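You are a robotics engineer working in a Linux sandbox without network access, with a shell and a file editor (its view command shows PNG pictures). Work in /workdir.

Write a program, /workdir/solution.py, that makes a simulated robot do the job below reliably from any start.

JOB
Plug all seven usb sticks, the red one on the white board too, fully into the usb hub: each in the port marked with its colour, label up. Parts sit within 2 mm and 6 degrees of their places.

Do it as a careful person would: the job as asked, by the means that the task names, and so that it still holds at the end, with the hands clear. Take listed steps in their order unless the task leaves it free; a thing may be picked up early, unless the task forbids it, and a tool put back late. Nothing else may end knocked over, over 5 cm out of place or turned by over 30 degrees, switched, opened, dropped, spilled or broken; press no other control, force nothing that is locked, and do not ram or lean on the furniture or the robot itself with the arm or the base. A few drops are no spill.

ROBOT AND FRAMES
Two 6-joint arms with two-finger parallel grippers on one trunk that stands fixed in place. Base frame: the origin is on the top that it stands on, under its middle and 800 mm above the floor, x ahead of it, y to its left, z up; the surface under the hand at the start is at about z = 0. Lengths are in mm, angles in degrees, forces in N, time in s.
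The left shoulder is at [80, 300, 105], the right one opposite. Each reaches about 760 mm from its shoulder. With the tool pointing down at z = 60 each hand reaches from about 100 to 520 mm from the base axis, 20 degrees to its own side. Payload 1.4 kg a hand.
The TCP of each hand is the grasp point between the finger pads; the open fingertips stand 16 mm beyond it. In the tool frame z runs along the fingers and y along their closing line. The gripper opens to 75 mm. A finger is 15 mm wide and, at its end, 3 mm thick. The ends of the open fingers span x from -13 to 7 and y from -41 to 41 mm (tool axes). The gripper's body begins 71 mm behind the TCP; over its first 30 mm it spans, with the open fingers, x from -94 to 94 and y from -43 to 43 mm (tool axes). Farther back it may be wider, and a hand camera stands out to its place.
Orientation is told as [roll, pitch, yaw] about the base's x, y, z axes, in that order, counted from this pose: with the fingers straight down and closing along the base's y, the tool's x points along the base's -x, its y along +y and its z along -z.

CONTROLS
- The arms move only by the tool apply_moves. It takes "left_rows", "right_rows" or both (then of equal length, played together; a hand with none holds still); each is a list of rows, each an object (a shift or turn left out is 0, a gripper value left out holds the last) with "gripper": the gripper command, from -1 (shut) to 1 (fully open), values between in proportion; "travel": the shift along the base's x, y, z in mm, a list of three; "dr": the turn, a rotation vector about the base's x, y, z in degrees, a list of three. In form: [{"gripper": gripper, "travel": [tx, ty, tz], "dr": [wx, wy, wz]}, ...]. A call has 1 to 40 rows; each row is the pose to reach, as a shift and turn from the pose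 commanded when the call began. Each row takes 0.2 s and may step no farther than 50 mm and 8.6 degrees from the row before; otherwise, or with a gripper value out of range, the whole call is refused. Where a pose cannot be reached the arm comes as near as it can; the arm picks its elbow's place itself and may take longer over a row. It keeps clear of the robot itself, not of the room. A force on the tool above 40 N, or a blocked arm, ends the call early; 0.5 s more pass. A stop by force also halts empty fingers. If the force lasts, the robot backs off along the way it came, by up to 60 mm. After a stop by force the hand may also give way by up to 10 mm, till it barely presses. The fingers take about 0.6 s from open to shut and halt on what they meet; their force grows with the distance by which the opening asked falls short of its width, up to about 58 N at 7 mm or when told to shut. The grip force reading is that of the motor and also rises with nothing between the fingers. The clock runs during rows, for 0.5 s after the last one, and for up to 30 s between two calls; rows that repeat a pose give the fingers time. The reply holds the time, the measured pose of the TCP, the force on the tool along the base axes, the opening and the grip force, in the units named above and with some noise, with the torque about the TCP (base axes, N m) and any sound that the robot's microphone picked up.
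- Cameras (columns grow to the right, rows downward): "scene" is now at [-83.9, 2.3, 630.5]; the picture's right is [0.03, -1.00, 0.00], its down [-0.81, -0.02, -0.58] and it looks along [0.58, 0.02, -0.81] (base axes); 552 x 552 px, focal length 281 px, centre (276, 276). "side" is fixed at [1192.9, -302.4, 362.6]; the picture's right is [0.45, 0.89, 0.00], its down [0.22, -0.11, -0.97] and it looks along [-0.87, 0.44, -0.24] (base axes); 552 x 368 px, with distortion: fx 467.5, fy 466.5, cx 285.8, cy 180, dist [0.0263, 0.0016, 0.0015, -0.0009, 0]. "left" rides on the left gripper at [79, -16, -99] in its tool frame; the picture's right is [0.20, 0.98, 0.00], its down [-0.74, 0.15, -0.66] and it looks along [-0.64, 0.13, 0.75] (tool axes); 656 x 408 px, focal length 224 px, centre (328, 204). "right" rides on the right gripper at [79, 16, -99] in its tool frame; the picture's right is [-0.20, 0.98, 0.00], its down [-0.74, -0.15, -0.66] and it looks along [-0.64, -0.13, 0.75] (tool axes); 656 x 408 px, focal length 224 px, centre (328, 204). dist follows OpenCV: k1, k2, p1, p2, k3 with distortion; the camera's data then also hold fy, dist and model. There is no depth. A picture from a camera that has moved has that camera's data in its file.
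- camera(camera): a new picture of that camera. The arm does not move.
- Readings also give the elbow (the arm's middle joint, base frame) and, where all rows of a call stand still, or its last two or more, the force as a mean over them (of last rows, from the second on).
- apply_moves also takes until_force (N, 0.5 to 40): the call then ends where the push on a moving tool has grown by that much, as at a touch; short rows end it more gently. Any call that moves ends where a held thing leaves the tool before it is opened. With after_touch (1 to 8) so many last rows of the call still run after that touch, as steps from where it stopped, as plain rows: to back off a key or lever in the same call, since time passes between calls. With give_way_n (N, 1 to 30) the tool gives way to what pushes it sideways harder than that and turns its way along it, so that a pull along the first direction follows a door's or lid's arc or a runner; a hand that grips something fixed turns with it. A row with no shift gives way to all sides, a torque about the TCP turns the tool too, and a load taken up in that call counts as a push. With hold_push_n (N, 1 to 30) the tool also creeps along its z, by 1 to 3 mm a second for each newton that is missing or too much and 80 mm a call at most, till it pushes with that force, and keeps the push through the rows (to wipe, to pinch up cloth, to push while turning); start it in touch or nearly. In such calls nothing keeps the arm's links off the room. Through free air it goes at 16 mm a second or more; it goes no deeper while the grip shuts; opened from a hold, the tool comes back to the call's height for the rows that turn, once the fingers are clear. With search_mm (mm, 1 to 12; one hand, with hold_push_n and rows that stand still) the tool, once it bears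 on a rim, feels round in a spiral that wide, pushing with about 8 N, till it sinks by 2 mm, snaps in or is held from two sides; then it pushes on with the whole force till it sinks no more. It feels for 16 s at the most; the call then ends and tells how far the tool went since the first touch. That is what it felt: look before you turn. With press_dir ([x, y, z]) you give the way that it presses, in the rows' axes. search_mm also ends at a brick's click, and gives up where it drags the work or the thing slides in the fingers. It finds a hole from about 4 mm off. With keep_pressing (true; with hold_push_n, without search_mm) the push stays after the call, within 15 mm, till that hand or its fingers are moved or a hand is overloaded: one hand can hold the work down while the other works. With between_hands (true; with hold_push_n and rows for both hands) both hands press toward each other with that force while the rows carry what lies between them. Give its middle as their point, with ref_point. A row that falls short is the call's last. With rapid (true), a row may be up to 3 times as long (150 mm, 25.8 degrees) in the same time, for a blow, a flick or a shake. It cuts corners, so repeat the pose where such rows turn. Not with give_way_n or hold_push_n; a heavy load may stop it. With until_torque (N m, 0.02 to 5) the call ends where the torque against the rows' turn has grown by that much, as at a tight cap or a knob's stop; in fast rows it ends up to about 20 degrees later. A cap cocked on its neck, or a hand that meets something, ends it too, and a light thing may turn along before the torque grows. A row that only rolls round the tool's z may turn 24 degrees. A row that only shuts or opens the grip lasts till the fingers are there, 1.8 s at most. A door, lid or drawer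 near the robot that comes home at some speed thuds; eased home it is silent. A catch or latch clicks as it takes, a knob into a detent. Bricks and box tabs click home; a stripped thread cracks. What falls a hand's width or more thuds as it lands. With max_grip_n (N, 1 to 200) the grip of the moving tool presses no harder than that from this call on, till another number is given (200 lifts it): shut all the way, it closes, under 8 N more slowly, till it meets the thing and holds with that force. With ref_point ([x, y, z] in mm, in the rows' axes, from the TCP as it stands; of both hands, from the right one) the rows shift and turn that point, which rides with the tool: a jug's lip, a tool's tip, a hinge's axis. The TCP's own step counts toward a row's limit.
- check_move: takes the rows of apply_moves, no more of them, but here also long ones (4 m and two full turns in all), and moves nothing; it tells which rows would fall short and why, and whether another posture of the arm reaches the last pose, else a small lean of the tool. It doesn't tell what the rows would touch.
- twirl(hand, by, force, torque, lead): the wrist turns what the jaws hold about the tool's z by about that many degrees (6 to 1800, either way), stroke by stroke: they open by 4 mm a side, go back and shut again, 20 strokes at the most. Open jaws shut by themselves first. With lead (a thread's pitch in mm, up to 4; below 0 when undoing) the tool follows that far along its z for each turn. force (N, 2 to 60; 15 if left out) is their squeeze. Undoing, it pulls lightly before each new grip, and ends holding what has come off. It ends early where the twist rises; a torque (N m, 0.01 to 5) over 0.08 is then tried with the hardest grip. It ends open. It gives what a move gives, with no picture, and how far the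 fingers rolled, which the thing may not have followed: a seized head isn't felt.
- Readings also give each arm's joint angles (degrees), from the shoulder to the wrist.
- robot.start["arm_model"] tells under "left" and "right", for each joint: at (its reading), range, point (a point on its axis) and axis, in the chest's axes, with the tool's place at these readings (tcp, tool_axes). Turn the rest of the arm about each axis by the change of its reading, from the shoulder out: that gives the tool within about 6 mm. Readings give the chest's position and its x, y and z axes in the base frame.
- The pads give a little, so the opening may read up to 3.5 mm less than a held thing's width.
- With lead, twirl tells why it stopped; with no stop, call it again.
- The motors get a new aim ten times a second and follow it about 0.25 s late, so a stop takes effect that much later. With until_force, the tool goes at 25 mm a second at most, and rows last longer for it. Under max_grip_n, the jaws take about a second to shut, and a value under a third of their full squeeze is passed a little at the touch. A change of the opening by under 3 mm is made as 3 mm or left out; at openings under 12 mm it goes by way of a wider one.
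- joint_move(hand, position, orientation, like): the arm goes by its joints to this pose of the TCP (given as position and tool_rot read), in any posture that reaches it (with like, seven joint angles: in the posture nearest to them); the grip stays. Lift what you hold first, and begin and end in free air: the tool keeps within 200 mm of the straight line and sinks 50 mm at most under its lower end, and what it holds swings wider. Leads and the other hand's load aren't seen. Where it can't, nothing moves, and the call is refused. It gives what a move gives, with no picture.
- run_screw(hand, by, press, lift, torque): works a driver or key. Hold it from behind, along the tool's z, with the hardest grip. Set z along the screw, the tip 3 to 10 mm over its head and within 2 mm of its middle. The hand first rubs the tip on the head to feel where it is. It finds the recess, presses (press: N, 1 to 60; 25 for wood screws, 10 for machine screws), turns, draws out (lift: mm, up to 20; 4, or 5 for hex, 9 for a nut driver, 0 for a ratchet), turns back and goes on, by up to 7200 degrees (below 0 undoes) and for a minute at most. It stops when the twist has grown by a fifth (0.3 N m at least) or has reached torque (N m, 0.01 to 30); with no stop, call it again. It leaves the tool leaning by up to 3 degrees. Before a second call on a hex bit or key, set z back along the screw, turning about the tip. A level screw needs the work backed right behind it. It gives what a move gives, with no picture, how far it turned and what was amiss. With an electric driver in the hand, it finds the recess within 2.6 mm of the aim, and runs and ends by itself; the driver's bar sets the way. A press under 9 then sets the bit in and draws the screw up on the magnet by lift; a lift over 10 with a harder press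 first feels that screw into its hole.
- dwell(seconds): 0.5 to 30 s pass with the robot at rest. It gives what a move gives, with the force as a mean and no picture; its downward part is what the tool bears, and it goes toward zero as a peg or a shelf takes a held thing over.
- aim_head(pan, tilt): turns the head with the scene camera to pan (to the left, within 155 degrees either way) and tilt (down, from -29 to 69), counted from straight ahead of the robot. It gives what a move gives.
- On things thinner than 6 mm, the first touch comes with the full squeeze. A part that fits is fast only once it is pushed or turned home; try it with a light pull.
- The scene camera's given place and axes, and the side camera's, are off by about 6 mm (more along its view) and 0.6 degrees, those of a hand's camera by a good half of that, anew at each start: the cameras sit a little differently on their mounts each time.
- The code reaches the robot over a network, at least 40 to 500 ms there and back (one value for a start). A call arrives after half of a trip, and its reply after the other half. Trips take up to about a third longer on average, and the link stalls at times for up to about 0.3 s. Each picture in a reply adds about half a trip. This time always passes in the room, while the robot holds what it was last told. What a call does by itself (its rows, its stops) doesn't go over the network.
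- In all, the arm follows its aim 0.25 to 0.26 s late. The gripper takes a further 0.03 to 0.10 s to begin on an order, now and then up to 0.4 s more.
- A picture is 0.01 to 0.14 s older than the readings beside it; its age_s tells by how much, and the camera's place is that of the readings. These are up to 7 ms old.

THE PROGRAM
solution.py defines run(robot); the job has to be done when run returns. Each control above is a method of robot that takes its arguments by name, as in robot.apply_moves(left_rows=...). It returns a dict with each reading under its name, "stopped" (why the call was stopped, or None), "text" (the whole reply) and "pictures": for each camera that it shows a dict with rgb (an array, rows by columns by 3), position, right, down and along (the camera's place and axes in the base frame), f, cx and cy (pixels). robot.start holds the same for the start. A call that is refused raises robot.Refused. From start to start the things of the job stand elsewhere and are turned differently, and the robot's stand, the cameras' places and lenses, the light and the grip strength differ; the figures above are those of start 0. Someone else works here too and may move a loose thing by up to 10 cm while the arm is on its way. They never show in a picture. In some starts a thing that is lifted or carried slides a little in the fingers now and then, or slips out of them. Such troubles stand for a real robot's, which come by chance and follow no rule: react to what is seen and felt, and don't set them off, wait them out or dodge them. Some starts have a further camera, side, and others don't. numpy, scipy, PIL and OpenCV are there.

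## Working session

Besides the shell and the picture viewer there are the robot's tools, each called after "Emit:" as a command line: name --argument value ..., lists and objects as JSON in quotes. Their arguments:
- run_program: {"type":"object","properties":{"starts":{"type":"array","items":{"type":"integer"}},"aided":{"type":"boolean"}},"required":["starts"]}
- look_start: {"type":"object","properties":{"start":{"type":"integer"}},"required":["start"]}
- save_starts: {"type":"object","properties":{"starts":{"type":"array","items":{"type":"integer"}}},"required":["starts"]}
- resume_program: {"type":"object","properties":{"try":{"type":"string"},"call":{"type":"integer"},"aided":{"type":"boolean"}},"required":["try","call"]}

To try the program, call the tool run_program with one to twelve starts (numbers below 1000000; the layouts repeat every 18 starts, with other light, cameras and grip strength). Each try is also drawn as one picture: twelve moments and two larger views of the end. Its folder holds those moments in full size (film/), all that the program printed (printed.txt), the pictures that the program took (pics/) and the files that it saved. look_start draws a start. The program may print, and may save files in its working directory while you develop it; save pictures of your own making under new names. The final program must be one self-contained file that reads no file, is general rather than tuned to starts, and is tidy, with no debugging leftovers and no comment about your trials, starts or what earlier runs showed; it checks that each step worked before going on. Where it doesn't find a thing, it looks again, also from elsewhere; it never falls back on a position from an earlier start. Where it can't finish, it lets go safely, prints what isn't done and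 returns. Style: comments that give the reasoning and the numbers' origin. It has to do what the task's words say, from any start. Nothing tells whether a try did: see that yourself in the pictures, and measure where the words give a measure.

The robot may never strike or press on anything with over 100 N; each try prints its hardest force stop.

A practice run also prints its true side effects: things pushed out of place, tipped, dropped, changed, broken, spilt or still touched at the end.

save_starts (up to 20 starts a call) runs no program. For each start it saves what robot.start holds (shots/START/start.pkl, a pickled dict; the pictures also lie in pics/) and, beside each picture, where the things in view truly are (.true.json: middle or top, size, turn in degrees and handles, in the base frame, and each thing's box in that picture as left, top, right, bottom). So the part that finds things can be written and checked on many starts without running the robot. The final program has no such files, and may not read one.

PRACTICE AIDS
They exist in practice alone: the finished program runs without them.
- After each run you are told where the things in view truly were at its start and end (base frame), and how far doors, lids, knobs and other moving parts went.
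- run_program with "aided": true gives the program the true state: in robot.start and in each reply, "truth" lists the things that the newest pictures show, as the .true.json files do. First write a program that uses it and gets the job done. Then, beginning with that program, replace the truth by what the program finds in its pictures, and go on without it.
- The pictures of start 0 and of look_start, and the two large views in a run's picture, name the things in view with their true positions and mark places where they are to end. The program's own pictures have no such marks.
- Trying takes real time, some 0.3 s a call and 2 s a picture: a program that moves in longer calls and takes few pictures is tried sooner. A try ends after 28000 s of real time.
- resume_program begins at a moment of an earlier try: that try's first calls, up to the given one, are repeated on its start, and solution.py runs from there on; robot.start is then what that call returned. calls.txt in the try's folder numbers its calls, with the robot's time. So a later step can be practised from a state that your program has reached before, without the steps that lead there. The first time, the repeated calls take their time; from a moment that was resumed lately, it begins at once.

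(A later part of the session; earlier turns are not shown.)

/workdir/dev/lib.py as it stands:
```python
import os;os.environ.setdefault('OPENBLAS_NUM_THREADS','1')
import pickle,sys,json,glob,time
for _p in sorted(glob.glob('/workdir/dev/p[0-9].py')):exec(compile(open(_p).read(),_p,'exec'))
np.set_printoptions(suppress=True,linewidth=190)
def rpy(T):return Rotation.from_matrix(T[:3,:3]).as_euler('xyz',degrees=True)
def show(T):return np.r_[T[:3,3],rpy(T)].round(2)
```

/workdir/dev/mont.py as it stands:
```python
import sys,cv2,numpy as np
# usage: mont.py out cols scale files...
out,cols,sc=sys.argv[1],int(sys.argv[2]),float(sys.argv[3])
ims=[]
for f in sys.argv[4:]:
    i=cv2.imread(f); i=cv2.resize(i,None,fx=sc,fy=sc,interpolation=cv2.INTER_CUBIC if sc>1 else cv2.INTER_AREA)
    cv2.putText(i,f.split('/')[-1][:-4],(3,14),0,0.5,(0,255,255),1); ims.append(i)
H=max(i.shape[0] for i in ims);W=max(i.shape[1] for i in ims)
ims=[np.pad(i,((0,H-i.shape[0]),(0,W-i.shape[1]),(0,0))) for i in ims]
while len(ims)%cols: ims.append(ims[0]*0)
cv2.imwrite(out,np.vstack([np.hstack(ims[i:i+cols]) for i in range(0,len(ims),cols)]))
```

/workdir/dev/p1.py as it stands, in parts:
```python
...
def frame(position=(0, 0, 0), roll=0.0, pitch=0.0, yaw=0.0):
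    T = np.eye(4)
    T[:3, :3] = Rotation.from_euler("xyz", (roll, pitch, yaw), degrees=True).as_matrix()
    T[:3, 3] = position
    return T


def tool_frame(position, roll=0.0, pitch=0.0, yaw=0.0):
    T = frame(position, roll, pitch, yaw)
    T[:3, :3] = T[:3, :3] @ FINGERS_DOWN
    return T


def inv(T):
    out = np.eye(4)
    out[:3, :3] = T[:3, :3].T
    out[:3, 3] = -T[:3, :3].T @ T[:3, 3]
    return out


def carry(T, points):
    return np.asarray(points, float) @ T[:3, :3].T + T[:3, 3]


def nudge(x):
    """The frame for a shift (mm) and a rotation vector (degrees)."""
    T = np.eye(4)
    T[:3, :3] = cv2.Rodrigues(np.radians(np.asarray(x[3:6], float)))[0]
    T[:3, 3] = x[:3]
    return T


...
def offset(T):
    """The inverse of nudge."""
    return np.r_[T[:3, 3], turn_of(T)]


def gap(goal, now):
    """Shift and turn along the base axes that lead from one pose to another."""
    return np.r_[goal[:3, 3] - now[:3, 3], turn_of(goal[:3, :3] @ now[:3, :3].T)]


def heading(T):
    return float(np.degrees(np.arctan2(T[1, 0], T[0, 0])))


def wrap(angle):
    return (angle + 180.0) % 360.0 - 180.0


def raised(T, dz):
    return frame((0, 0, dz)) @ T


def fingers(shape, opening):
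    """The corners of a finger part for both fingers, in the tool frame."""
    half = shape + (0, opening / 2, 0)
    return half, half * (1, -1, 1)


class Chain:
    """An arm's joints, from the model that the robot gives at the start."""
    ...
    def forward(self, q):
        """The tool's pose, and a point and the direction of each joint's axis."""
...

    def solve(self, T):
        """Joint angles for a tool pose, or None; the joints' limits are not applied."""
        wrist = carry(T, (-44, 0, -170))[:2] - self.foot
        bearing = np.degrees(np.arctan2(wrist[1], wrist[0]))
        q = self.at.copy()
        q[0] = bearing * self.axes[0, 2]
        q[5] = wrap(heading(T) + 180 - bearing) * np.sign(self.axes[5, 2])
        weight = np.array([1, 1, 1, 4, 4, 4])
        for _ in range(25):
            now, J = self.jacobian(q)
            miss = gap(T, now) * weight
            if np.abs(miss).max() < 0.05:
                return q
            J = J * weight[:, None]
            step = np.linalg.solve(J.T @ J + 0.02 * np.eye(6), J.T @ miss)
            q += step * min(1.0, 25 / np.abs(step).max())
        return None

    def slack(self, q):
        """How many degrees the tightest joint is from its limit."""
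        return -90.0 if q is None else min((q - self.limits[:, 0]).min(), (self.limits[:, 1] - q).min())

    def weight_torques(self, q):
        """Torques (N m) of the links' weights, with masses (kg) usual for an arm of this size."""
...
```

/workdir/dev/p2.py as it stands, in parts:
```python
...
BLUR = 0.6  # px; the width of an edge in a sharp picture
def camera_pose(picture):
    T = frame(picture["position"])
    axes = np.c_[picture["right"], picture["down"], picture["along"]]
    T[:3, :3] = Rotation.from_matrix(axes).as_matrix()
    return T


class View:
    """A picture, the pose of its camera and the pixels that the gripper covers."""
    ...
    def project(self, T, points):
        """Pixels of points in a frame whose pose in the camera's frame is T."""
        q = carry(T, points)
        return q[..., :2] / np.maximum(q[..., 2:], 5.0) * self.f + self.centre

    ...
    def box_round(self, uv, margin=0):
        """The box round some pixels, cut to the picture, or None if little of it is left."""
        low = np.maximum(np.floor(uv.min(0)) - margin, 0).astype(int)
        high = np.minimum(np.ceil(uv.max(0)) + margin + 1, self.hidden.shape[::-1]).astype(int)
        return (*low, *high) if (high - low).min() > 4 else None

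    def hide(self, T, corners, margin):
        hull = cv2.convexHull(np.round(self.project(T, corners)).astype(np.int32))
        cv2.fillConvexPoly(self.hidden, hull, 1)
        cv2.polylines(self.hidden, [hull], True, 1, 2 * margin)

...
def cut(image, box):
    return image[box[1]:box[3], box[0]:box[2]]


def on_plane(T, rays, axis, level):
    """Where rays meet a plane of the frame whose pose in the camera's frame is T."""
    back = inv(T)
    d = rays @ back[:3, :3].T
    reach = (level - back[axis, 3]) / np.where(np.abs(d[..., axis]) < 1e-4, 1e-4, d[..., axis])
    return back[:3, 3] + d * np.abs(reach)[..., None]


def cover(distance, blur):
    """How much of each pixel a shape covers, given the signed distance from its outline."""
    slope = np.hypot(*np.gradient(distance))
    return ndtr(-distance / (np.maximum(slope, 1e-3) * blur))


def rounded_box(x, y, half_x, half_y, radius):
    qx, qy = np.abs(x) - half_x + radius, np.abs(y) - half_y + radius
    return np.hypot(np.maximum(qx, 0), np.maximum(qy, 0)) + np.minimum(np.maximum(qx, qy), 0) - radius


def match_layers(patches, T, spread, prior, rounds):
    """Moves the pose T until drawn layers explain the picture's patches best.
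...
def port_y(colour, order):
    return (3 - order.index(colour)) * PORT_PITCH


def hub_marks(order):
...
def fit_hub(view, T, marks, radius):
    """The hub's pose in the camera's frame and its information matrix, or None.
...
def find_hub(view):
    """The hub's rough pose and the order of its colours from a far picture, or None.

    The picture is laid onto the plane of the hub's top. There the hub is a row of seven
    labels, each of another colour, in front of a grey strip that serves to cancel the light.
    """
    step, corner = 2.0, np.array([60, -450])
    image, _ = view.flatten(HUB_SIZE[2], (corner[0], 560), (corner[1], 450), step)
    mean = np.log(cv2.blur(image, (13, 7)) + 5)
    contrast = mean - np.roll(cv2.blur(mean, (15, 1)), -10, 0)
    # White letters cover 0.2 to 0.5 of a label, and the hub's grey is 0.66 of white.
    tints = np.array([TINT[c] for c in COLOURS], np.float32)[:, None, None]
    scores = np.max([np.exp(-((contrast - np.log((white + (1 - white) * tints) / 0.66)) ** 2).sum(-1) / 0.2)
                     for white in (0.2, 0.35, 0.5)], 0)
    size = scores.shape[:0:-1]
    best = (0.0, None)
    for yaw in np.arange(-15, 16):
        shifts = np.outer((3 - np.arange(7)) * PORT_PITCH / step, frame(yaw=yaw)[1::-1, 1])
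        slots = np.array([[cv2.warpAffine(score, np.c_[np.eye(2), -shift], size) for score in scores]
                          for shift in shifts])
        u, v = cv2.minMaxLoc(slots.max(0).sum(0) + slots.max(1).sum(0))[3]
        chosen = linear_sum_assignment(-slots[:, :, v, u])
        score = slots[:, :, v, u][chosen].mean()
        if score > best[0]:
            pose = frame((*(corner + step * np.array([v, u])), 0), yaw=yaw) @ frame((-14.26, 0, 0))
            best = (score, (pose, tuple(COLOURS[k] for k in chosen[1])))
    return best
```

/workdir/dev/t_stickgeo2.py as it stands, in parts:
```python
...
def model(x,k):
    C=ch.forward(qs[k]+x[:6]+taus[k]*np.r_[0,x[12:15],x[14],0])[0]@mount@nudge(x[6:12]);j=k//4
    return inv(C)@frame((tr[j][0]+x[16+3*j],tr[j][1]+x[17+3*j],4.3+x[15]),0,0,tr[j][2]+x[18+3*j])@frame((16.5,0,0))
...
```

```bash
cd /workdir; python3 - <<'E'
s=open('/workdir/dev/p2.py').read()
s=s.replace("    best = (0.0, None)\n    for yaw in np.arange(-15","    best = (0.75, None)\n    for yaw in np.arange(-15")
s=s.replace("chosen[1])))\n    return best\n","chosen[1])))\n    return best[1]\n")
open('/workdir/dev/p2.py','w').write(s)
E
cat > dev/p3.py <<'E'


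# ---------------------------------------------------------------------------- the sticks

def stick_corners(margin=0.0):
    return np.array([(x, y, z) for x in (-BODY_LENGTH - margin, PLUG_LENGTH + margin)
                     for y in (-BODY_HALF_WIDTH - margin, BODY_HALF_WIDTH + margin)
                     for z in (-BODY_HALF_HEIGHT, BODY_HALF_HEIGHT)])


class StickDrawing:
    """How much of each pixel the parts of a stick cover, for its pose T in the camera's frame."""

    def __init__(self, T, rays, colour, blur):
        self.level = on_plane(T, rays, 2, 0)
        self.rise = on_plane(T, rays, 2, 1) - self.level
        self.blur = blur
        top, low = BODY_HALF_HEIGHT, PLUG_HALF_HEIGHT
        self.top_edge = self.body_edge(top) + 0.5
        upper = np.minimum(self.body_edge(top - 0.5), self.body_edge(low))
        whole = np.minimum(upper, np.minimum(self.body_edge(-0.6), self.body_edge(0.5 - top)))
        self.plug_top_edge = self.plug_edge(low)
        plug = np.minimum(self.plug_top_edge, self.plug_edge(-low))
        self.outline = np.minimum(whole, plug)
        # The body's upper half hides the plug, and the plug hides the body's lower half.
        upper, plug = cover(upper, blur), cover(plug, blur)
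        self.plug = plug * (1 - upper)
        self.plug_in_sight = 1 - upper
        self.body = upper + (cover(whole, blur) - upper) * (1 - plug)
        self.ground = 1 - self.body - self.plug
        self.x, self.y = self.at(top)
        self.label = cover(rounded_box(self.x + 16.8, self.y, 13.35, 6.8, 1.2), blur)
        self.text_edge = rounded_box(self.x + 16.8, self.y, 9.7, 3.0, 1.0)

    def at(self, z):
        return np.moveaxis((self.level + self.rise * z)[..., :2], -1, 0)

    def body_edge(self, z):
        x, y = self.at(z)
        half = BODY_LENGTH / 2
        return rounded_box(x + half, y, half, BODY_HALF_WIDTH, np.where(x < -half, 7.2, 2.8))

    def plug_edge(self, z):
        x, y = self.at(z)
        return rounded_box(x - PLUG_LENGTH / 2, y, PLUG_LENGTH / 2, PLUG_HALF_WIDTH, 0.3)

    def hole(self):
        return cover(np.hypot(self.x + 39.0, self.y - 3.05) - 1.16, self.blur)

    def rough_layers(self):
        """Body, label, text, plug and ground, with light that changes across the ground."""
        return np.stack([self.body, self.label, cover(self.text_edge, self.blur), self.plug, self.ground,
                         self.ground * (self.x - STICK_MIDDLE) / 30, self.ground * self.y / 15], -1)

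    def fine_layers(self):
        """Top, label, lanyard hole, the plug's parts, and the shaded sides and ground."""
        top = cover(self.top_edge, self.blur)
        sides = self.body - top
        x, y = self.at(PLUG_HALF_HEIGHT)
        windows = cover(rounded_box(x - 7.37, np.abs(y) - 3.0, 0.76, 0.93, 0.3), self.blur)
        u, v = (self.x - STICK_MIDDLE) / 30, self.y / 15
        shadow = np.exp(-np.maximum(self.outline, 0) / 2)
        return np.stack([top, self.label, self.hole(), self.plug, windows * self.plug_in_sight,
                         cover(self.plug_top_edge, self.blur) * self.plug_in_sight, top * u,
                         sides, sides * u, sides * v,
                         *(self.ground * k for k in (1, u, v, u * u, u * v, v * v, shadow))], -1)

    def painted(self, colour):
        """The stick in its usual colours on a table that is 0.85 as bright as a label."""
        tint = np.array(TINT[colour])
        paint = np.array([tint, 1 - tint, np.full(3, -0.3), np.full(3, 0.65), np.full(3, 0.85)])
        shade = 0.5 * self.hole() + 0.15 * self.ground * np.exp(-np.maximum(self.outline, 0) / 3)
        return (self.rough_layers()[..., :5] @ paint * (1 - shade[..., None])).astype(np.float32)


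def match_stick(view, T, colour, radius):
    """The best correlation of a drawn stick within radius pixels of T, and the pose there."""
    box = view.box_round(view.project(T, stick_corners(5)))
    if box is None:
        return 0.0, T
    drawing = StickDrawing(T, view.rays(box), colour, 1.0)
    padded = cv2.copyMakeBorder(view.rgb, *[radius] * 4, cv2.BORDER_REPLICATE)
    mask = ((drawing.outline < 5) & (cut(view.hidden, box) == 0)).astype(np.float32)
    if mask.sum() < 30:
        return 0.0, T
    scores = cv2.matchTemplate(cut(padded, np.array(box) + (0, 0, 2 * radius, 2 * radius)),
                               drawing.painted(colour), cv2.TM_CCOEFF_NORMED, mask=mask)
    _, score, _, at = cv2.minMaxLoc(np.nan_to_num(scores, posinf=0, neginf=0))
    return score, frame((*((np.array(at) - radius) / view.f * T[2, 3]), 0)) @ T


def fit_stick(view, T, colour, spread, stages=(3.0, 2.0, 1.0, 1.0)):
    """Fits a stick whose pose T is good to a few pixels, first in blurred pictures.

    Returns the pose in the camera's frame, its information matrix, the misfit and the
    layers' colours, or None if too little of the stick is in sight.
    """
    prior = T
    for stage in stages:
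        box = view.box_round(view.project(T, stick_corners(6)))
        if box is None:
            return None
        rays, blur = view.rays(box), stage * BLUR
        drawing = StickDrawing(T, rays, colour, blur)
        mask = drawing.outline < 3 + stage
        if stage > 1:
            image = cv2.GaussianBlur(view.rgb, (0, 0), np.sqrt(blur ** 2 - BLUR ** 2))
            layers, limits = StickDrawing.rough_layers, np.minimum(spread, (99, 99, 99, 0.5, 0.5, 99))
        else:
            image, layers, limits = view.rgb, StickDrawing.fine_layers, spread
            mask &= drawing.text_edge > 1.8
        seen = mask & (cut(view.hidden, box) == 0)
        if seen.sum() < max(60, 0.5 * mask.sum()):
            return None
        patch = (cut(image, box)[seen], lambda P: layers(StickDrawing(P, rays, colour, blur))[seen])
        T, information, [(paint, misfit)] = match_layers([patch], T, limits, prior, 4)
    return T, information, misfit, paint
E
cat > dev/p4.py <<'E'


# ---------------------------------------------------------------------------- the arms

# What is unknown about an arm, as mean and spread: six joint offsets (degrees), the camera's
# shift (mm) and turn on its mount, and how far shoulder, elbow and wrist bend (degrees per N m).
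ERROR_MEAN = np.r_[np.zeros(12), 0.05, 0.4, 1.2]
ERROR_SPREAD = np.r_[np.full(6, 2.0), np.full(3, 3.0), np.full(3, 0.35), 0.1, 0.2, 0.4]
# Friction leaves each joint this many degrees short of its aim.
DEADBAND = np.array([0.17, 0.3, 0.3, 0.4, 0.2, 0.2])


class Hand:
    """One arm. All poses are true ones: readings are corrected by the arm's error model."""

    def __init__(self, robot, side):
        self.robot, self.side = robot, side
        self.chain = Chain(robot.start["arm_model"][side], np.array(robot.start["chest position"]))
        self.errors = ERROR_MEAN.copy()
        self.read(robot.start)
        self.command = self.reading
        self.mount = inv(self.reading) @ camera_pose(robot.start["pictures"][side])

    def read(self, reply):
        self.reading = tool_frame(reply[self.side + "_position"], *reply[self.side + "_tool_rot"])
        # The pose reading is steadier than the joints' own.
        joints = np.array(reply[self.side + "_joint angles"])[self.chain.used]
        self.q = self.chain.solve(self.reading, joints)
        if self.q is None:
            self.q = joints
        self.force = np.array(reply[self.side + "_force"])
        self.opening = reply[self.side + "_grip_width"]

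    def bend(self, torques, errors):
        return errors[:6] + torques * np.r_[0, errors[12:15], errors[14], 0]

    def true_pose(self, q, errors=None, torques=None):
        errors = self.errors if errors is None else errors
        torques = self.chain.weight_torques(q) if torques is None else torques
        return self.chain.forward(q + self.bend(torques, errors))[0]

    @property
    def pose(self):
        return self.true_pose(self.q)

    def camera_in_tool(self, errors=None):
        return self.mount @ nudge((self.errors if errors is None else errors)[6:12])

    def joints_for(self, T):
        """The joint readings at which the tool truly is at T, or None."""
        true = self.chain.solve(T)
        if true is None:
            return None
        q = true
        for _ in range(2):
            q = true - self.bend(self.chain.weight_torques(q), self.errors)
        return q

    def look(self):
        view = View(self.robot.camera(camera=self.side)["pictures"][self.side], self.pose @ self.camera_in_tool())
        for part in (*fingers(BLADE, self.opening), *fingers(SHANK, self.opening)):
            view.hide(inv(self.camera_in_tool()), part, 2)
        # The gripper's body fills the picture behind the fingers' roots.
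        view.hide(inv(self.camera_in_tool()), [(x, y, -62) for x in (10, -94) for y in (-50, 50)], 3)
        return view

    def send(self, aims, gripper=None, **options):
        """Plays commanded poses as rows; returns why the call was stopped, or None."""
        rows = []
        for aim in aims:
            step = gap(aim, self.command)
            rows.append({"travel": step[:3].tolist(), "dr": step[3:].tolist()})
            if gripper is not None:
                rows[-1]["gripper"] = gripper
        reply = self.robot.apply_moves(**{self.side + "_rows": rows}, **options)
        self.read(reply)
        self.command = self.reading if reply["stopped"] else aims[-1]
        return reply["stopped"]

    def play(self, path, step=40.0, turn=7.5, **options):
        """Follows commanded poses in rows of at most step mm and turn degrees."""
        aims, last = [], self.command
        for T in path:
            d = gap(T, last)
            n = max(1, int(np.ceil(max(np.linalg.norm(d[:3]) / step, np.linalg.norm(d[3:]) / turn))))
            aims += [moved(last, d * k / n) for k in range(1, n + 1)]
            last = T
        # A call's turn stays under half a circle, so that its rotation vectors are plain.
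        size = min(40, int(170 / turn))
        for first in range(0, len(aims), size):
            stopped = self.send(aims[first:first + size], **options)
            if stopped:
                return stopped
        return None

    def go(self, *poses, **options):
        """Goes through true poses in straight lines."""
        return self.play([self.chain.forward(self.joints_for(T))[0] for T in poses], **options)

    def swing(self, T, **options):
        """Goes to T by the joints, which leads round the arm's foot, and never dips on the way."""
        q = self.joints_for(T)
        end = self.chain.forward(q)[0]
        count = int(max(np.abs(q - self.q).max() / 6, np.linalg.norm(end[:3, 3] - self.reading[:3, 3]) / 35)) + 1
        path = []
        for s in np.arange(1, count + 1) / count:
            P = self.chain.forward(self.q + s * (q - self.q))[0]
            path.append(raised(P, max(0.0, (1 - s) * self.reading[2, 3] + s * end[2, 3] - P[2, 3])))
        return self.play(path, step=48, turn=8.4, **options)

    def settle(self, T, tolerance=0.4, tries=6):
        """Works the joints through their friction till the tool is at T."""
        goal = self.joints_for(T)
        for _ in range(tries):
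            miss = gap(T, self.pose)
            if np.linalg.norm(miss[:3]) < tolerance and np.linalg.norm(miss[3:]) < tolerance:
                return True
            aim = self.chain.solve(self.command, self.q)
            want, lead = goal - self.q, aim - self.q
            # A joint only moves once its aim leads it by the deadband.
            short = np.maximum(0.8 * DEADBAND - lead * np.sign(want), 0) * np.sign(want) * (np.abs(want) > 0.04)
            if self.play([self.chain.forward(aim + want + short)[0]]):
                return False
        return False

    def grip(self, opening, **options):
        return self.send([self.command], gripper=float(np.clip(opening / 37.5 - 1, -1, 1)), **options)


class HubSurvey:
    """The hub's pose and both arms' errors, fitted together to all sightings of the hub."""

    def __init__(self, hands, pose, order):
        self.hands, self.order, self.marks = hands, order, hub_marks(order)
        self.place = np.r_[pose[:2, 3], heading(pose)]
        # The scene camera's own error is about 10 mm and a degree on the table.
        self.mean = np.r_[ERROR_MEAN, ERROR_MEAN, self.place]
        self.spread = np.r_[ERROR_SPREAD, ERROR_SPREAD, 10, 10, 1.5]
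        self.sightings = []

    @property
    def pose(self):
        return frame((*self.place[:2], 0), yaw=self.place[2])

    def port(self, colour):
        return frame((0, port_y(colour, self.order), PORT_Z))

    def sight(self, hand, view, radius):
        """Fits the hub in a hand's picture and learns from it; returns its pose in the camera's frame."""
        found = fit_hub(view, inv(view.pose) @ self.pose, self.marks, radius)
        if found is None:
            return None
        T, information = found
        # The error model itself is good to about 0.5 mm and 0.1 degrees.
        scatter = np.linalg.inv(information + 1e-3 * np.eye(6)) + np.diag(np.repeat((0.5, 0.1), 3) ** 2)
        self.sightings.append((self.hands.index(hand), hand.q, hand.chain.weight_torques(hand.q), T,
                               np.linalg.cholesky(np.linalg.inv(scatter)).T))
        self.adjust()
        return T

    def adjust(self):
        size = len(ERROR_MEAN)
        x = np.r_[self.hands[0].errors, self.hands[1].errors, self.place]

        def miss(x, k, q, torques, T, weight):
            hand, errors = self.hands[k], x[k * size:(k + 1) * size]
            camera = hand.true_pose(q, errors, torques) @ hand.camera_in_tool(errors)
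            return weight @ offset(inv(camera @ T) @ frame((*x[-3:-1], 0), yaw=x[-1]))

        for _ in range(2):
            normal, pull = np.diag(self.spread ** -2.0), (self.mean - x) / self.spread ** 2
            for sighting in self.sightings:
                rest = miss(x, *sighting)
                J = np.zeros((6, len(x)))
                for i in (*range(sighting[0] * size, (sighting[0] + 1) * size), -3, -2, -1):
                    J[:, i] = (miss(x + 0.01 * np.eye(len(x))[i], *sighting) - rest) / 0.01
                trust = 1.0 if sighting is self.sightings[-1] else 1 / (1 + rest @ rest / 40)
                normal += trust * J.T @ J
                pull -= trust * J.T @ rest
            x = x + np.linalg.solve(normal, pull)
        self.hands[0].errors, self.hands[1].errors, self.place = x[:size], x[size:-3], x[-3:]
        self.sd = np.sqrt(np.diag(np.linalg.inv(normal)))  # DEV
        self.rests = [np.linalg.solve(s[4], miss(x, *s)) for s in self.sightings]  # DEV
E
python3 - <<'E'
s=open('/workdir/dev/p1.py').read()
s=s.replace('''def heading(T):''','''def moved(T, step):
    """The inverse of gap."""
    out = nudge(np.r_[0, 0, 0, step[3:]]) @ T
    out[:3, 3] = T[:3, 3] + step[:3]
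    return out


def heading(T):''')
s=s.replace('''    def solve(self, T):
        """Joint angles for a tool pose, or None; the joints' limits are not applied."""
        wrist = carry(T, (-44, 0, -170))[:2] - self.foot
        bearing = np.degrees(np.arctan2(wrist[1], wrist[0]))
        q = self.at.copy()
        q[0] = bearing * self.axes[0, 2]
        q[5] = wrap(heading(T) + 180 - bearing) * np.sign(self.axes[5, 2])
''','''    def solve(self, T, near=None):
        """Joint angles for a tool pose, or None; the joints' limits are not applied."""
        q = np.array(self.at if near is None else near, float)
        if near is None:
            wrist = carry(T, (-44, 0, -170))[:2] - self.foot
            bearing = np.degrees(np.arctan2(wrist[1], wrist[0]))
            q[0] = bearing * self.axes[0, 2]
            q[5] = wrap(heading(T) + 180 - bearing) * np.sign(self.axes[5, 2])
''')
s=s.replace("np.abs(miss).max() < 0.05","np.abs(miss).max() < 0.02")
open('/workdir/dev/p1.py','w').write(s)
E
cat > dev/rec.py <<'E'


class Recorder:
    """dev only: logs every call"""
    def __init__(self, robot):
        self._r = robot; self.start = robot.start; self.Refused = robot.Refused; self.log = [('start', {}, robot.start)]; self.tag = ''; self.last = robot.start; self.notes = []
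    def __getattr__(self, name):
        f = getattr(self._r, name)
        def call(**k):
            o = f(**k); self.log.append((name + ':' + self.tag, k, o))
            if 'left_position' in o: self.last = o
            return o
        return call
    def save(self):
        import pickle; pickle.dump(self.log, open('log.pkl', 'wb')); pickle.dump(self.notes, open('notes.pkl', 'wb'))
np.set_printoptions(suppress=True, linewidth=190)
def rpy(T): return Rotation.from_matrix(T[:3, :3]).as_euler('xyz', degrees=True)
def show(T): return np.r_[T[:3, 3], rpy(T)].round(2)
def showt(T): return show(T @ frame(pitch=180))
E
cat > dev/mk.sh <<'E'
#!/bin/sh
# usage: mk.sh experiment.py
cd /workdir; cat dev/p[0-4].py dev/rec.py "$1" > solution.py; python3 -c "import solution"
E
chmod +x dev/mk.sh
cat > dev/e1.py <<'E'

def calibrate(robot):
    hands=[Hand(robot,s) for s in('left','right')]
    p=robot.start['pictures']['scene']
    hub=HubSurvey(hands,*find_hub(View(p,camera_pose(p))))
    robot.tag='cal'
    for hand in hands:
        s=1 if hand.side=='left' else -1
        home=hand.pose
        y0=np.clip(s*(s*hand.chain.foot[1]-210)-hub.place[1],-130,130)
        for k,(x,dy,z,r,p,yw) in enumerate(((-20,0,110,0,-10,0),(-20,0,85,0,-25,-35),(-10,-20,85,0,-20,30),(-10,0,85,-20,0,0),(-10,0,85,20,-5,-10),(-25,0,80,0,-30,0))):
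            T=hub.pose@tool_frame((x,y0+s*dy,z),s*r,p,s*yw)
            q=hand.joints_for(T)
            if hand.chain.slack(q)<3:print('skip',k,q);continue
            st=hand.swing(T);t=time.time()
            V=hand.look();ok=hub.sight(hand,V,50 if k==0 else 20)
            print(hand.side,k,st,ok is not None,gap(hand.command,hand.reading).round(1),hub.place.round(1),round(time.time()-t,1))
        print(hand.errors.round(2))
        hand.swing(raised(hand.pose,40));hand.swing(home)
    print(hub.sd.round(2));print(np.round(hub.rests,2))
    return hands,hub
import time
def run(robot):
    robot=Recorder(robot)
    try:
        hands,hub=calibrate(robot)
        L=hands[0]
        robot.tag='red'
        for P in (tool_frame((600,330,110),0,-30,0),tool_frame((650,350,75),0,-45,0),tool_frame((650,350,65),0,-45,-25),tool_frame((650,350,65),0,-45,25)):
            print(L.joints_for(P));L.swing(P);L.look()
        robot.tag='settle'
        P=tool_frame((378,230,50),0,-15,0);L.swing(raised(P,60));L.go(P)
        for d in((0,0,0),(1,0,0),(0,1,0),(0,-2,0),(0,0,1),(-1,0,-2),(5,5,5)):
            P=frame(d)@P;n=len(robot.log);ok=L.settle(P,.3);print(d,ok,len(robot.log)-n,gap(P,L.pose).round(2),(L.chain.solve(L.command,L.q)-L.q).round(2))
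    finally:
        robot.save()
E
dev/mk.sh dev/e1.py
```

```text
(no output)
```

Emit:
run_program --starts '[0]'

```text
start 0: the program ran to its end; ended at 85 s after 73 calls; force stops 0; side effects: none; picture: runs/005_start0/film.png
truly, at the start (base frame, mm): usb stick middle [679.0, 355.0, 17.0], turned -89.0 degrees; usb stick middle [152.0, -21.0, 4.0], turned 114.0 degrees; usb stick middle [270.0, -193.0, 4.0], turned -62.0 degrees; usb stick middle [402.0, -118.0, 4.0], turned -106.0 degrees; usb stick middle [378.0, 230.0, 4.0], turned -72.0 degrees; usb stick middle [476.0, -218.0, 4.0], turned -71.0 degrees; usb stick middle [169.0, -187.0, 4.0], turned 125.0 degrees; crimp pin middle [404.0, 294.0, 3.0], turned -59.0 degrees; bench scale middle [425.0, -400.0, 9.0], turned -90.0 degrees; camera target plate middle [533.0, 275.0, 14.0], turned -91.0 degrees; bench scale tare button middle [339.0, -455.0, 19.0], slid to -0.0 (shut 0.0, open 2.0); copier power key middle [590.0, -366.0, 46.0], slid to -0.0 (shut 0.0, open 2.0); dowel pin middle [416.0, 91.0, 29.0], turned -90.0 degrees; dowel pin middle [364.0, 91.0, 29.0], turned -90.0 degrees; red test lead middle [395.0, 494.0, 3.0]; pin stand middle [390.0, 65.0, 9.0], turned -90.0 degrees
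truly, at the end (base frame, mm): usb stick middle [679.0, 355.0, 17.0], turned -89.0 degrees; usb stick middle [152.0, -21.0, 4.0], turned 114.0 degrees; usb stick middle [270.0, -193.0, 4.0], turned -62.0 degrees; usb stick middle [402.0, -118.0, 4.0], turned -106.0 degrees; usb stick middle [378.0, 230.0, 4.0], turned -72.0 degrees; usb stick middle [476.0, -218.0, 4.0], turned -71.0 degrees; usb stick middle [169.0, -187.0, 4.0], turned 125.0 degrees; dowel pin middle [364.0, 91.0, 29.0], turned -90.0 degrees; bench scale middle [425.0, -400.0, 9.0], turned -90.0 degrees; dowel pin middle [416.0, 91.0, 29.0], turned -90.0 degrees; camera target plate middle [533.0, 275.0, 14.0], turned -91.0 degrees; pin stand middle [390.0, 65.0, 9.0], turned -90.0 degrees; bench scale tare button middle [339.0, -455.0, 19.0], slid to -0.0 (shut 0.0, open 2.0); dowel pin middle [364.0, 39.0, 29.0], turned -90.0 degrees; dowel pin middle [416.0, 39.0, 29.0], turned -90.0 degrees; copier power key middle [590.0, -366.0, 46.0], slid to -0.0 (shut 0.0, open 2.0)
truly, parts that move: bench scale tare button slides from 0 (shut) to 2 (open) mm: -0 at the start, -0 to -0 on the way, -0 at the end; copier power key slides from 0 (shut) to 2 (open) mm: -0 at the start, -0 to -0 on the way, -0 at the end; copier erase key slides from 0 (shut) to 2 (open) mm: -0 at the start, -0 to -0 on the way, -0 at the end; copier copy key slides from 0 (shut) to 2 (open) mm: -0 at the start, -0 to -0 on the way, -0 at the end; pendant reverse key slides from 0 (shut) to 2 (open) mm: -0 at the start, -0 to -0 on the way, -0 at the end; pendant power key slides from 0 (shut) to 2 (open) mm: -0 at the start, -0 to -0 on the way, -0 at the end; pendant stop key slides from 0 (shut) to 2 (open) mm: -0 at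 the start, -0 to -0 on the way, -0 at the end; pendant minus key slides from 0 (shut) to 2 (open) mm: -0 at the start, -0 to -0 on the way, -0 at the end
.1
left 2 None True [-0.3  0.1  0.   0.2 -0.1  0.3] [264.2 133.2  -0.4] 1.4
left 3 None True [ 0.8  0.2  0.9 -0.5 -0.1 -0.1] [263.7 131.6  -0.2] 1.8
left 4 None True [-0.7  0.3 -0.7  0.3 -0.1  0.2] [265.1 129.9  -0.2] 1.4
left 5 None True [-0.3 -0.1  0.4 -0.2 -0.3  0. ] [264.7 129.9  -0.1] 1.8
[ 0.43  0.12 -1.43 -1.21  1.53  1.48  0.28 -4.11  5.23 -0.62  0.1   0.01  0.07  0.2   0.9 ]
right 0 None True [-0.1 -1.2  1.2  0.2 -0.7 -0.3] [263.3 128.3  -0.6] 1.8
right 1 None True [-0.3 -0.1  0.2  0.2 -0.2  0.1] [263.  127.7  -0.7] 1.3
right 2 None True [-0.   0.2 -0.5 -0.1 -0.2 -0.2] [263.1 127.4  -0.7] 1.7
right 3 None True [-0.2  0.1  1.4  0.5 -0.2  0.1] [263.6 128.3  -0.5] 1.4
skip 4 [ 60.01150197  37.22689934  65.77020657  89.21992116 105.99457406  52.93014953]
right 5 None True [-0.4  0.6  0.   0.3 -0.3 -0.3] [263.7 128.   -0.5] 1.7
[-0.77  0.32 -1.46  0.32  0.39 -0.49 -1.03 -1.59  0.37 -0.1   0.04  0.06  0.01  0.25  0.76]
[0.22 0.44 0.93 0.24 0.12 0.37 0.96 0.95 0.78 0.12 0.24 0.26 0.04 0.15 0.2  0.17 0.48 0.95 0.28 0.15 0.38 0.99 1.02 0.87 0.16 0.24 0.27 0.05 0.16 0.29 0.99 1.49 0.2 ]
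[[-0.24  0.12 -0.2  -0.01  0.11 -0.04]
 [ 0.39 -0.14 -0.03  0.03 -0.13  0.12]
 [-0.2   0.41 -0.02  0.1   0.02 -0.12]
 [-0.02 -0.06  0.47  0.08  0.02  0.07]
 [-0.09 -0.07 -0.06 -0.11 -0.05  0.24]
 [ 0.15 -0.41 -0.24 -0.02 -0.07 -0.27]
 [-0.44  0.58 -0.15 -0.02  0.1  -0.03]
 [ 0.48  0.29  0.17  0.01  0.12 -0.02]
 [ 0.23 -0.11 -0.05 -0.   -0.23 -0.14]
 [-0.01  0.    0.4   0.02 -0.    0.17]
 [-0.2  -0.62 -0.29 -0.08 -0.05 -0.01]]
[-4.29457619 46.02342885 44.79310519 59.31397192 86.74266342 -4.51575288]
[-6.49637349 42.82377479 64.93168214 27.18279878 84.46594467 -5.52800633]
[-10.42421762  48.26738689  56.54004924  35.60952776  64.72909033 -27.51398808]
[ -2.33568774  45.26254861  62.47528474  29.56760725 104.91216064  15.57210242]
(0, 0, 0) False 6 [-0.22 -1.22 -0.57 -0.04 -0.12 -0.18] [-0.04 -0.3  -0.04  0.1  -0.16 -0.13]
(1, 0, 0) False 6 [-0.77  1.02  0.34  0.17  0.17 -0.03] [-0.22  0.19 -0.28 -0.03 -0.07  0.02]
(0, 1, 0) False 6 [ 0.3   0.18  0.14  0.16 -0.03 -0.03] [-0.07  0.48 -0.56  0.77 -0.33  0.13]
(0, -2, 0) False 6 [-0.68  0.86  0.94 -0.12  0.09  0.09] [-0.06 -0.43  0.39 -0.34 -0.    0.1 ]
(0, 0, 1) False 6 [ 0.31 -0.59  1.14 -0.04 -0.02  0.22] [-0.08  0.24 -0.03 -0.07 -0.18  0.05]
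(-1, 0, -2) True 5 [-0.21  0.02  0.03 -0.03 -0.01 -0.18] [-0.18  0.18  0.28 -0.35 -0.29 -0.34]
(5, 5, 5) True 2 [ 0.13  0.16  0.01  0.04 -0.05  0.24] [ 0.13  0.42 -0.5   0.5  -0.26  0.38]
```

```bash
cd /workdir
python3 dev/mont.py /tmp/m.png 2 1 $(ls runs/005_start0/pics/0[2-9]*_left.png | tail -4)
```

```text
(no output)
```

View /tmp/m.png

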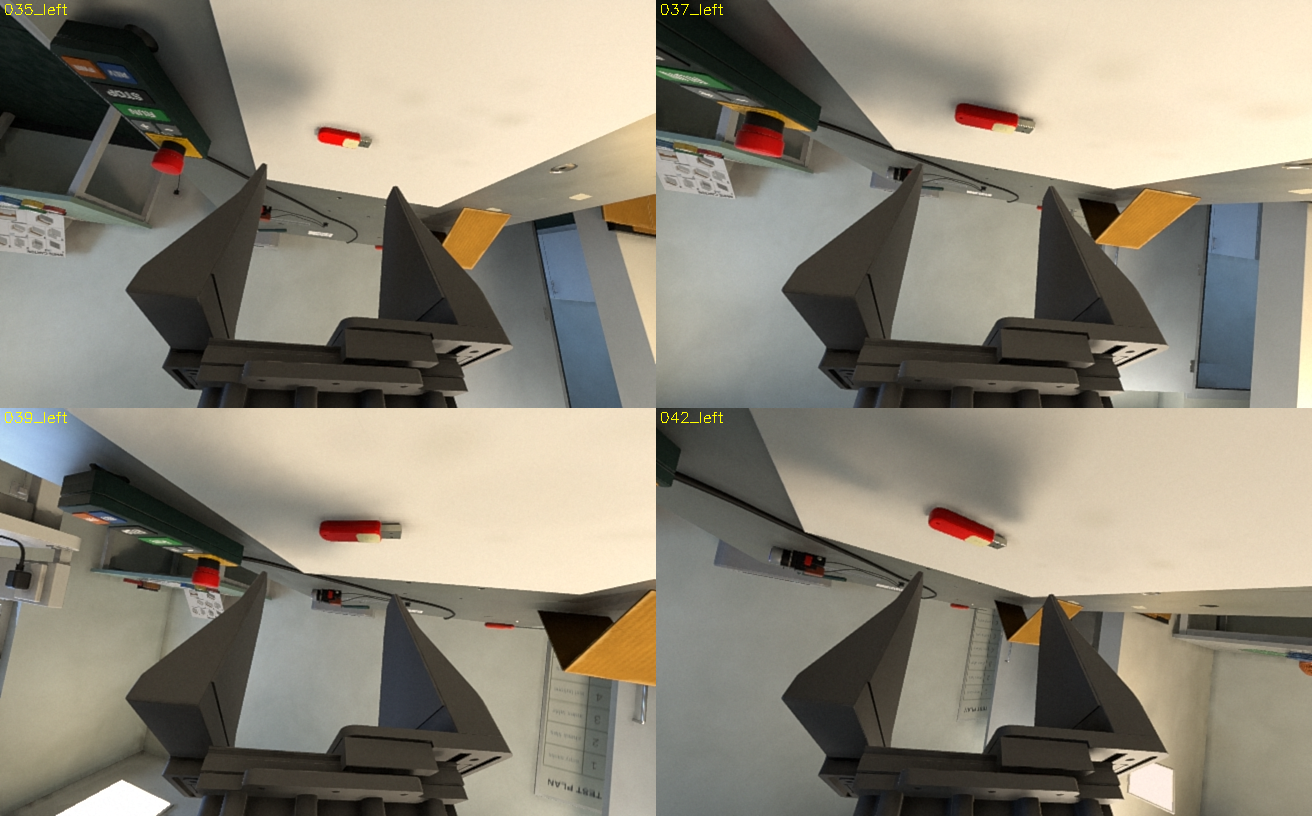

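```bash
cd /workdir; cat > /tmp/z.py <<'E'
import cv2,numpy as np
it=[('035',(345,138)),('037',(340,118)),('039',(360,122)),('042',(312,120))]
o=[]
for n,(u,v) in it:
    i=cv2.imread(f'runs/005_start0/pics/{n}_left.png')
    o.append(cv2.resize(i[v-28:v+28,u-50:u+50],None,fx=7,fy=7,interpolation=cv2.INTER_CUBIC))
cv2.imwrite('/tmp/m.png',np.vstack([np.hstack(o[:2]),np.hstack(o[2:])]))
E
python3 /tmp/z.py
cat > /tmp/a.py <<'E'
exec(open('/workdir/dev/lib.py').read())
L=pickle.load(open('runs/005_start0/log.pkl','rb'));st=L[0][2];side='left'
ch=Chain(st['arm_model'][side],np.array(st['chest position']))
rd=lambda o:tool_frame(o[side+'_position'],*o[side+'_tool_rot'])
cmd=rd(st);q0=ch.solve(cmd);qc0=q0
for n,k,o in L[1:]:
    if side+'_rows' in k:
        r=k[side+'_rows'][-1];cmd=moved(cmd,np.r_[r['travel'],r['dr']]);q=ch.solve(rd(o));qc=ch.solve(cmd)
        print(n[12:].ljust(6),'dc',(qc-qc0).round(2),'dq',(q-q0).round(2),'lead',(qc-q).round(2),o['t']);q0=q;qc0=qc
print(o['text'])
E
python3 /tmp/a.py
```

```text
cal    dc [ 46.59 -24.42  27.37 -13.71   7.74  46.05] dq [ 46.63 -24.3   27.18 -13.34   7.38  46.06] lead [-0.04 -0.12  0.18 -0.38  0.36 -0.01] 3.2
cal    dc [  2.89 -12.74  20.21 -21.52  -3.1  -34.13] dq [  2.97 -12.53  20.13 -21.69  -2.16 -33.91] lead [-0.11 -0.33  0.26 -0.21 -0.58 -0.23] 5.9
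cal    dc [  1.88  16.22 -16.82  22.46  14.07  67.68] dq [  1.58  15.79 -16.44  21.97  13.22  66.91] lead [ 0.19  0.11 -0.12  0.29  0.27  0.54] 9.6
cal    dc [-20.11  -4.42   8.67 -12.38 -37.04 -48.01] dq [-19.63  -4.2    8.56 -12.   -36.37 -47.09] lead [-0.3  -0.12 -0.01 -0.09 -0.39 -0.37] 12.5
cal    dc [ 19.47  18.3  -22.33  24.84  35.29  10.32] dq [ 19.03  18.15 -22.52  24.73  34.71   9.52] lead [0.14 0.03 0.19 0.02 0.18 0.43] 15.0
cal    dc [  5.55 -28.02  31.23 -30.85   6.79   9.17] dq [  5.49 -27.69  31.19 -30.66   6.74   9.43] lead [ 0.2  -0.3   0.22 -0.17  0.23  0.17] 17.6
cal    dc [-0.2  -0.74 -8.54  9.51 -0.23 -0.17] dq [ 0.07 -0.8  -7.95  8.97 -0.1  -0.12] lead [-0.07 -0.23 -0.36  0.37  0.1   0.12] 19.4
cal    dc [-56.5   35.57 -37.42  22.97 -25.07 -52.39] dq [-56.42  34.91 -37.21  22.97 -24.87 -51.87] lead [-0.15  0.42 -0.56  0.37 -0.1  -0.4 ] 22.1
red    dc [ -4.21  20.63 -33.68 -21.46  -1.31  -3.48] dq [ -4.32  21.25 -34.91 -20.33  -1.    -3.85] lead [-0.05 -0.2   0.67 -0.76 -0.41 -0.04] 43.2
red    dc [ -2.2   -3.2   20.14 -32.13  -2.28  -1.01] dq [ -1.97  -2.8   20.58 -32.67  -2.34  -1.09] lead [-0.28 -0.6   0.23 -0.22 -0.34  0.04] 45.3
red    dc [ -3.93   5.44  -8.39   8.43 -19.74 -21.99] dq [ -4.09   4.68  -8.4    8.33 -19.79 -21.47] lead [-0.12  0.16  0.23 -0.12 -0.29 -0.48] 47.1
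red    dc [ 8.09 -3.    5.93 -6.04 40.18 43.09] dq [ 7.84 -2.55  6.   -5.76 39.71 42.62] lead [ 0.12 -0.3   0.17 -0.4   0.19 -0.01] 49.5
settle dc [ 13.94 -38.34  37.26  29.79 -13.22  -5.06] dq [ 14.15 -38.54  37.67  28.77 -12.57  -4.44] lead [-0.09 -0.1  -0.24  0.61 -0.46 -0.63] 52.2
settle dc [  0.     2.19  11.35 -13.51   0.     0.  ] dq [  0.16   1.99  11.11 -13.    -0.03  -0.03] lead [-0.25  0.11  0.    0.11 -0.43 -0.59] 53.3
settle dc [-0.25  0.24  0.    0.32 -0.43 -0.59] dq [-0.09  0.14  0.18  0.   -0.51 -0.56] lead [-0.41  0.21 -0.17  0.42 -0.35 -0.63] 54.1
settle dc [-0.16 -0.03 -0.24  0.1   0.59 -0.03] dq [-0.03  0.03 -0.03 -0.    0.48 -0.13] lead [-0.53  0.15 -0.38  0.52 -0.24 -0.53] 55.0
settle dc [-0.13 -0.45 -0.14  0.1  -0.4   0.78] dq [-0.35 -0.05 -0.22  0.2  -0.36  0.14] lead [-0.31 -0.25 -0.3   0.42 -0.28  0.11] 55.8
settle dc [ 0.67 -0.01  0.62 -0.84 -0.04 -0.32] dq [ 0.3  -0.12  0.31 -0.63 -0.17 -0.21] lead [ 0.06 -0.14  0.01  0.21 -0.15  0.  ] 56.7
settle dc [-0.27  0.49 -0.48  0.64  0.44  0.32] dq [ 0.04  0.19 -0.21  0.48  0.3   0.35] lead [-0.25  0.16 -0.26  0.38 -0.01 -0.03] 57.5
settle dc [-0.12 -0.48 -0.02  0.05 -0.32 -0.32] dq [-0.33 -0.02 -0.24  0.33 -0.17 -0.22] lead [-0.04 -0.3  -0.04  0.1  -0.16 -0.13] 58.3
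settle dc [ 0.35  0.68 -0.02 -0.66 -0.01 -0.  ] dq [ 0.17  0.3  -0.15 -0.29 -0.23 -0.22] lead [ 0.14  0.08  0.08 -0.27  0.06  0.09] 59.2
settle dc [-0.   -0.48  0.28  0.64  0.32  0.29] dq [-0.07 -0.13  0.2   0.36  0.13  0.05] lead [ 0.2  -0.27  0.17  0.    0.25  0.33] 60.0
settle dc [ 0.06 -0.03 -0.48 -0.64  0.09  0.17] dq [ 0.23 -0.03 -0.57 -0.19  0.15  0.38] lead [ 0.04 -0.26  0.26 -0.45  0.18  0.12] 60.9
settle dc [-0.34  0.01  0.5  -0.13 -0.41 -0.49] dq [-0.28 -0.03  0.16 -0.27 -0.2  -0.09] lead [-0.01 -0.22  0.59 -0.3  -0.02 -0.28] 61.7
settle dc [ 0.27  0.04  0.33  0.77  0.32 -0.12] dq [ 0.28 -0.06  0.7   0.52  0.21 -0.26] lead [-0.02 -0.12  0.22 -0.06  0.08 -0.14] 62.6
settle dc [-0.27  0.46 -0.83 -0.64 -0.32  0.44] dq [-0.08  0.15 -0.33 -0.67 -0.17  0.28] lead [-0.22  0.19 -0.28 -0.03 -0.07  0.02] 63.6
settle dc [-0.25 -0.53  0.02  0.62  0.28 -0.49] dq [-0.38 -0.1   0.01  0.34  0.19 -0.26] lead [-0.09 -0.23 -0.27  0.25  0.02 -0.21] 64.5
settle dc [ 0.35  0.01  0.01 -0.64 -0.32 -0.04] dq [ 0.18 -0.03 -0.03 -0.58 -0.22 -0.15] lead [ 0.09 -0.19 -0.23  0.19 -0.08 -0.1 ] 65.3
settle dc [-0.27  0.47  0.04  0.64  0.32  0.36] dq [-0.22  0.    0.06  0.27  0.21  0.28] lead [ 0.04  0.28 -0.25  0.56  0.02 -0.02] 66.2
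settle dc [ 0.27  0.04 -0.02  0.24 -0.32 -0.32] dq [ 0.34 -0.03  0.04  0.2   0.05 -0.05] lead [-0.03  0.34 -0.31  0.61 -0.34 -0.3 ] 67.0
settle dc [-0.27  0.06 -0.06  0.04 -0.18 -0.13] dq [-0.19 -0.03  0.11 -0.08 -0.05 -0.19] lead [-0.11  0.44 -0.48  0.73 -0.48 -0.24] 68.0
settle dc [ 0.02  0.09 -0.17  0.12 -0.14  0.45] dq [-0.02  0.05 -0.08  0.08 -0.29  0.08] lead [-0.07  0.48 -0.57  0.77 -0.33  0.13] 68.8
settle dc [ 0.59  0.14 -0.2   0.08  0.73  0.33] dq [ 0.38  0.23 -0.37  0.61  0.34  0.09] lead [ 0.15  0.39 -0.4   0.25  0.06  0.37] 69.7
settle dc [ 0.01 -0.72  0.8  -1.09 -0.32  0.21] dq [ 0.12 -0.09  0.18 -0.52 -0.07  0.59] lead [ 0.03 -0.24  0.23 -0.33 -0.18 -0.01] 70.5
settle dc [-0.28  0.   -0.01 -0.   -0.02 -0.53] dq [-0.08 -0.07  0.24 -0.35  0.07 -0.28] lead [-0.17 -0.17 -0.02  0.02 -0.27 -0.25] 71.3
settle dc [-0.03  0.48 -0.47  0.64 -0.09 -0.09] dq [ 0.07  0.09 -0.3   0.6  -0.08 -0.01] lead [-0.27  0.22 -0.19  0.07 -0.28 -0.34] 72.2
settle dc [-0.1  -0.02  0.48 -0.64 -0.01 -0.08] dq [-0.26  0.28 -0.1   0.02 -0.08 -0.15] lead [-0.1  -0.08  0.4  -0.59 -0.21 -0.27] 73.0
settle dc [ 0.4  -0.46  0.15 -0.27  0.44  0.5 ] dq [ 0.36 -0.11  0.16 -0.52  0.23  0.13] lead [-0.06 -0.43  0.39 -0.34 -0.    0.1 ] 73.9
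settle dc [-0.27 -0.25 -0.8   1.13 -0.32 -0.32] dq [-0.29 -0.32 -0.25  0.74 -0.16 -0.08] lead [-0.04 -0.36 -0.16  0.05 -0.16 -0.14] 74.7
settle dc [ 0.27  0.67  0.48 -0.64 -0.    0.02] dq [ 0.17  0.02  0.08 -0.31 -0.02 -0.23] lead [ 0.06  0.29  0.24 -0.29 -0.15  0.1 ] 75.6
settle dc [-0.27  0.05  0.    0.04  0.01  0.3 ] dq [-0.23  0.1  -0.   -0.01 -0.05  0.27] lead [ 0.01  0.23  0.24 -0.24 -0.09  0.13] 76.4
settle dc [ 0.27 -0.53  0.    0.6   0.31 -0.03] dq [ 0.27 -0.2   0.29  0.15  0.18  0.07] lead [ 0.02 -0.09 -0.04  0.22  0.05  0.03] 77.3
settle dc [-0.27  0.48 -0.49 -0.64 -0.32 -0.29] dq [-0.1   0.14 -0.36 -0.1  -0.04 -0.02] lead [-0.15  0.25 -0.17 -0.33 -0.23 -0.24] 78.1
settle dc [-0.01  0.01  0.48 -0.01 -0.07 -0.08] dq [-0.09  0.01  0.34 -0.26 -0.11 -0.37] lead [-0.08  0.24 -0.03 -0.07 -0.18  0.05] 79.0
settle dc [ 0.33 -0.57  0.57 -0.48  0.4   0.44] dq [ 0.25 -0.17  0.69 -0.5   0.16  0.25] lead [-0.01 -0.16 -0.14 -0.05  0.05  0.24] 79.8
settle dc [-0.27  0.48 -0.48  0.64 -0.32  0.08] dq [-0.24  0.13 -0.33  0.36 -0.2   0.16] lead [-0.04  0.2  -0.3   0.23 -0.07  0.16] 80.7
settle dc [ 0.27 -0.48 -0.06 -0.64  0.32 -0.4 ] dq [ 0.23 -0.06 -0.16 -0.26  0.15 -0.19] lead [ 0.01 -0.22 -0.2  -0.16  0.1  -0.05] 81.5
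settle dc [-0.27  0.02  0.54  0.64 -0.32  0.32] dq [-0.09 -0.09  0.12  0.37  0.    0.32] lead [-0.17 -0.12  0.21  0.12 -0.22 -0.05] 82.4
settle dc [-0.04  0.46 -0.03 -0.64 -0.06 -0.32] dq [-0.03  0.16 -0.09 -0.17  0.01 -0.03] lead [-0.18  0.18  0.28 -0.35 -0.29 -0.34] 83.2
settle dc [-1.05  0.49 -2.22  1.86 -0.34 -1.18] dq [-1.2   0.23 -1.41  0.96 -0.25 -1.56] lead [-0.03  0.44 -0.53  0.54 -0.37  0.04] 84.1
settle dc [ 0.32  0.2  -0.29  0.22 -0.08  0.5 ] dq [ 0.16  0.22 -0.31  0.26 -0.19  0.16] lead [ 0.13  0.42 -0.51  0.5  -0.26  0.38] 84.9
t: 84.9
left_position: [377.3, 236.5, 54.5]
left_tool_rot: [-1.0, -14.0, -1.0]
left_force: [-0.6, -0.4, 0.3]
left_moment: [0.01, -0.02, 0.0]
left_grip_width: 74.9
left_grasp_force: 0.0
left_joint angles: [10.7, 9.7, 0.0, 109.5, 46.9, 91.3, 9.4]
left_elbow: [122.8, 287.8, 364.8]
right_position: [391.7, -290.7, 111.1]
right_tool_rot: [0.3, 3.2, 0.1]
right_force: [-0.7, -0.7, -0.8]
right_moment: [0.01, -0.03, -0.02]
right_grip_width: 74.9
right_grasp_force: 0.1
right_joint angles: [1.3, 26.3, 0.0, 75.9, 81.0, 89.7, 1.2]
right_elbow: [197.0, -297.1, 342.1]
left joints allow a turn about the tool's z of: [130.0, -110.0]
chest position: [-0.1, -0.0, 104.9]
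chest axes: [[1.0, 0.0, 0.0], [0.0, 1.0, 0.0], [0.0, 0.0, 1.0]]
head pan, tilt: [1.7, 54.4]
```

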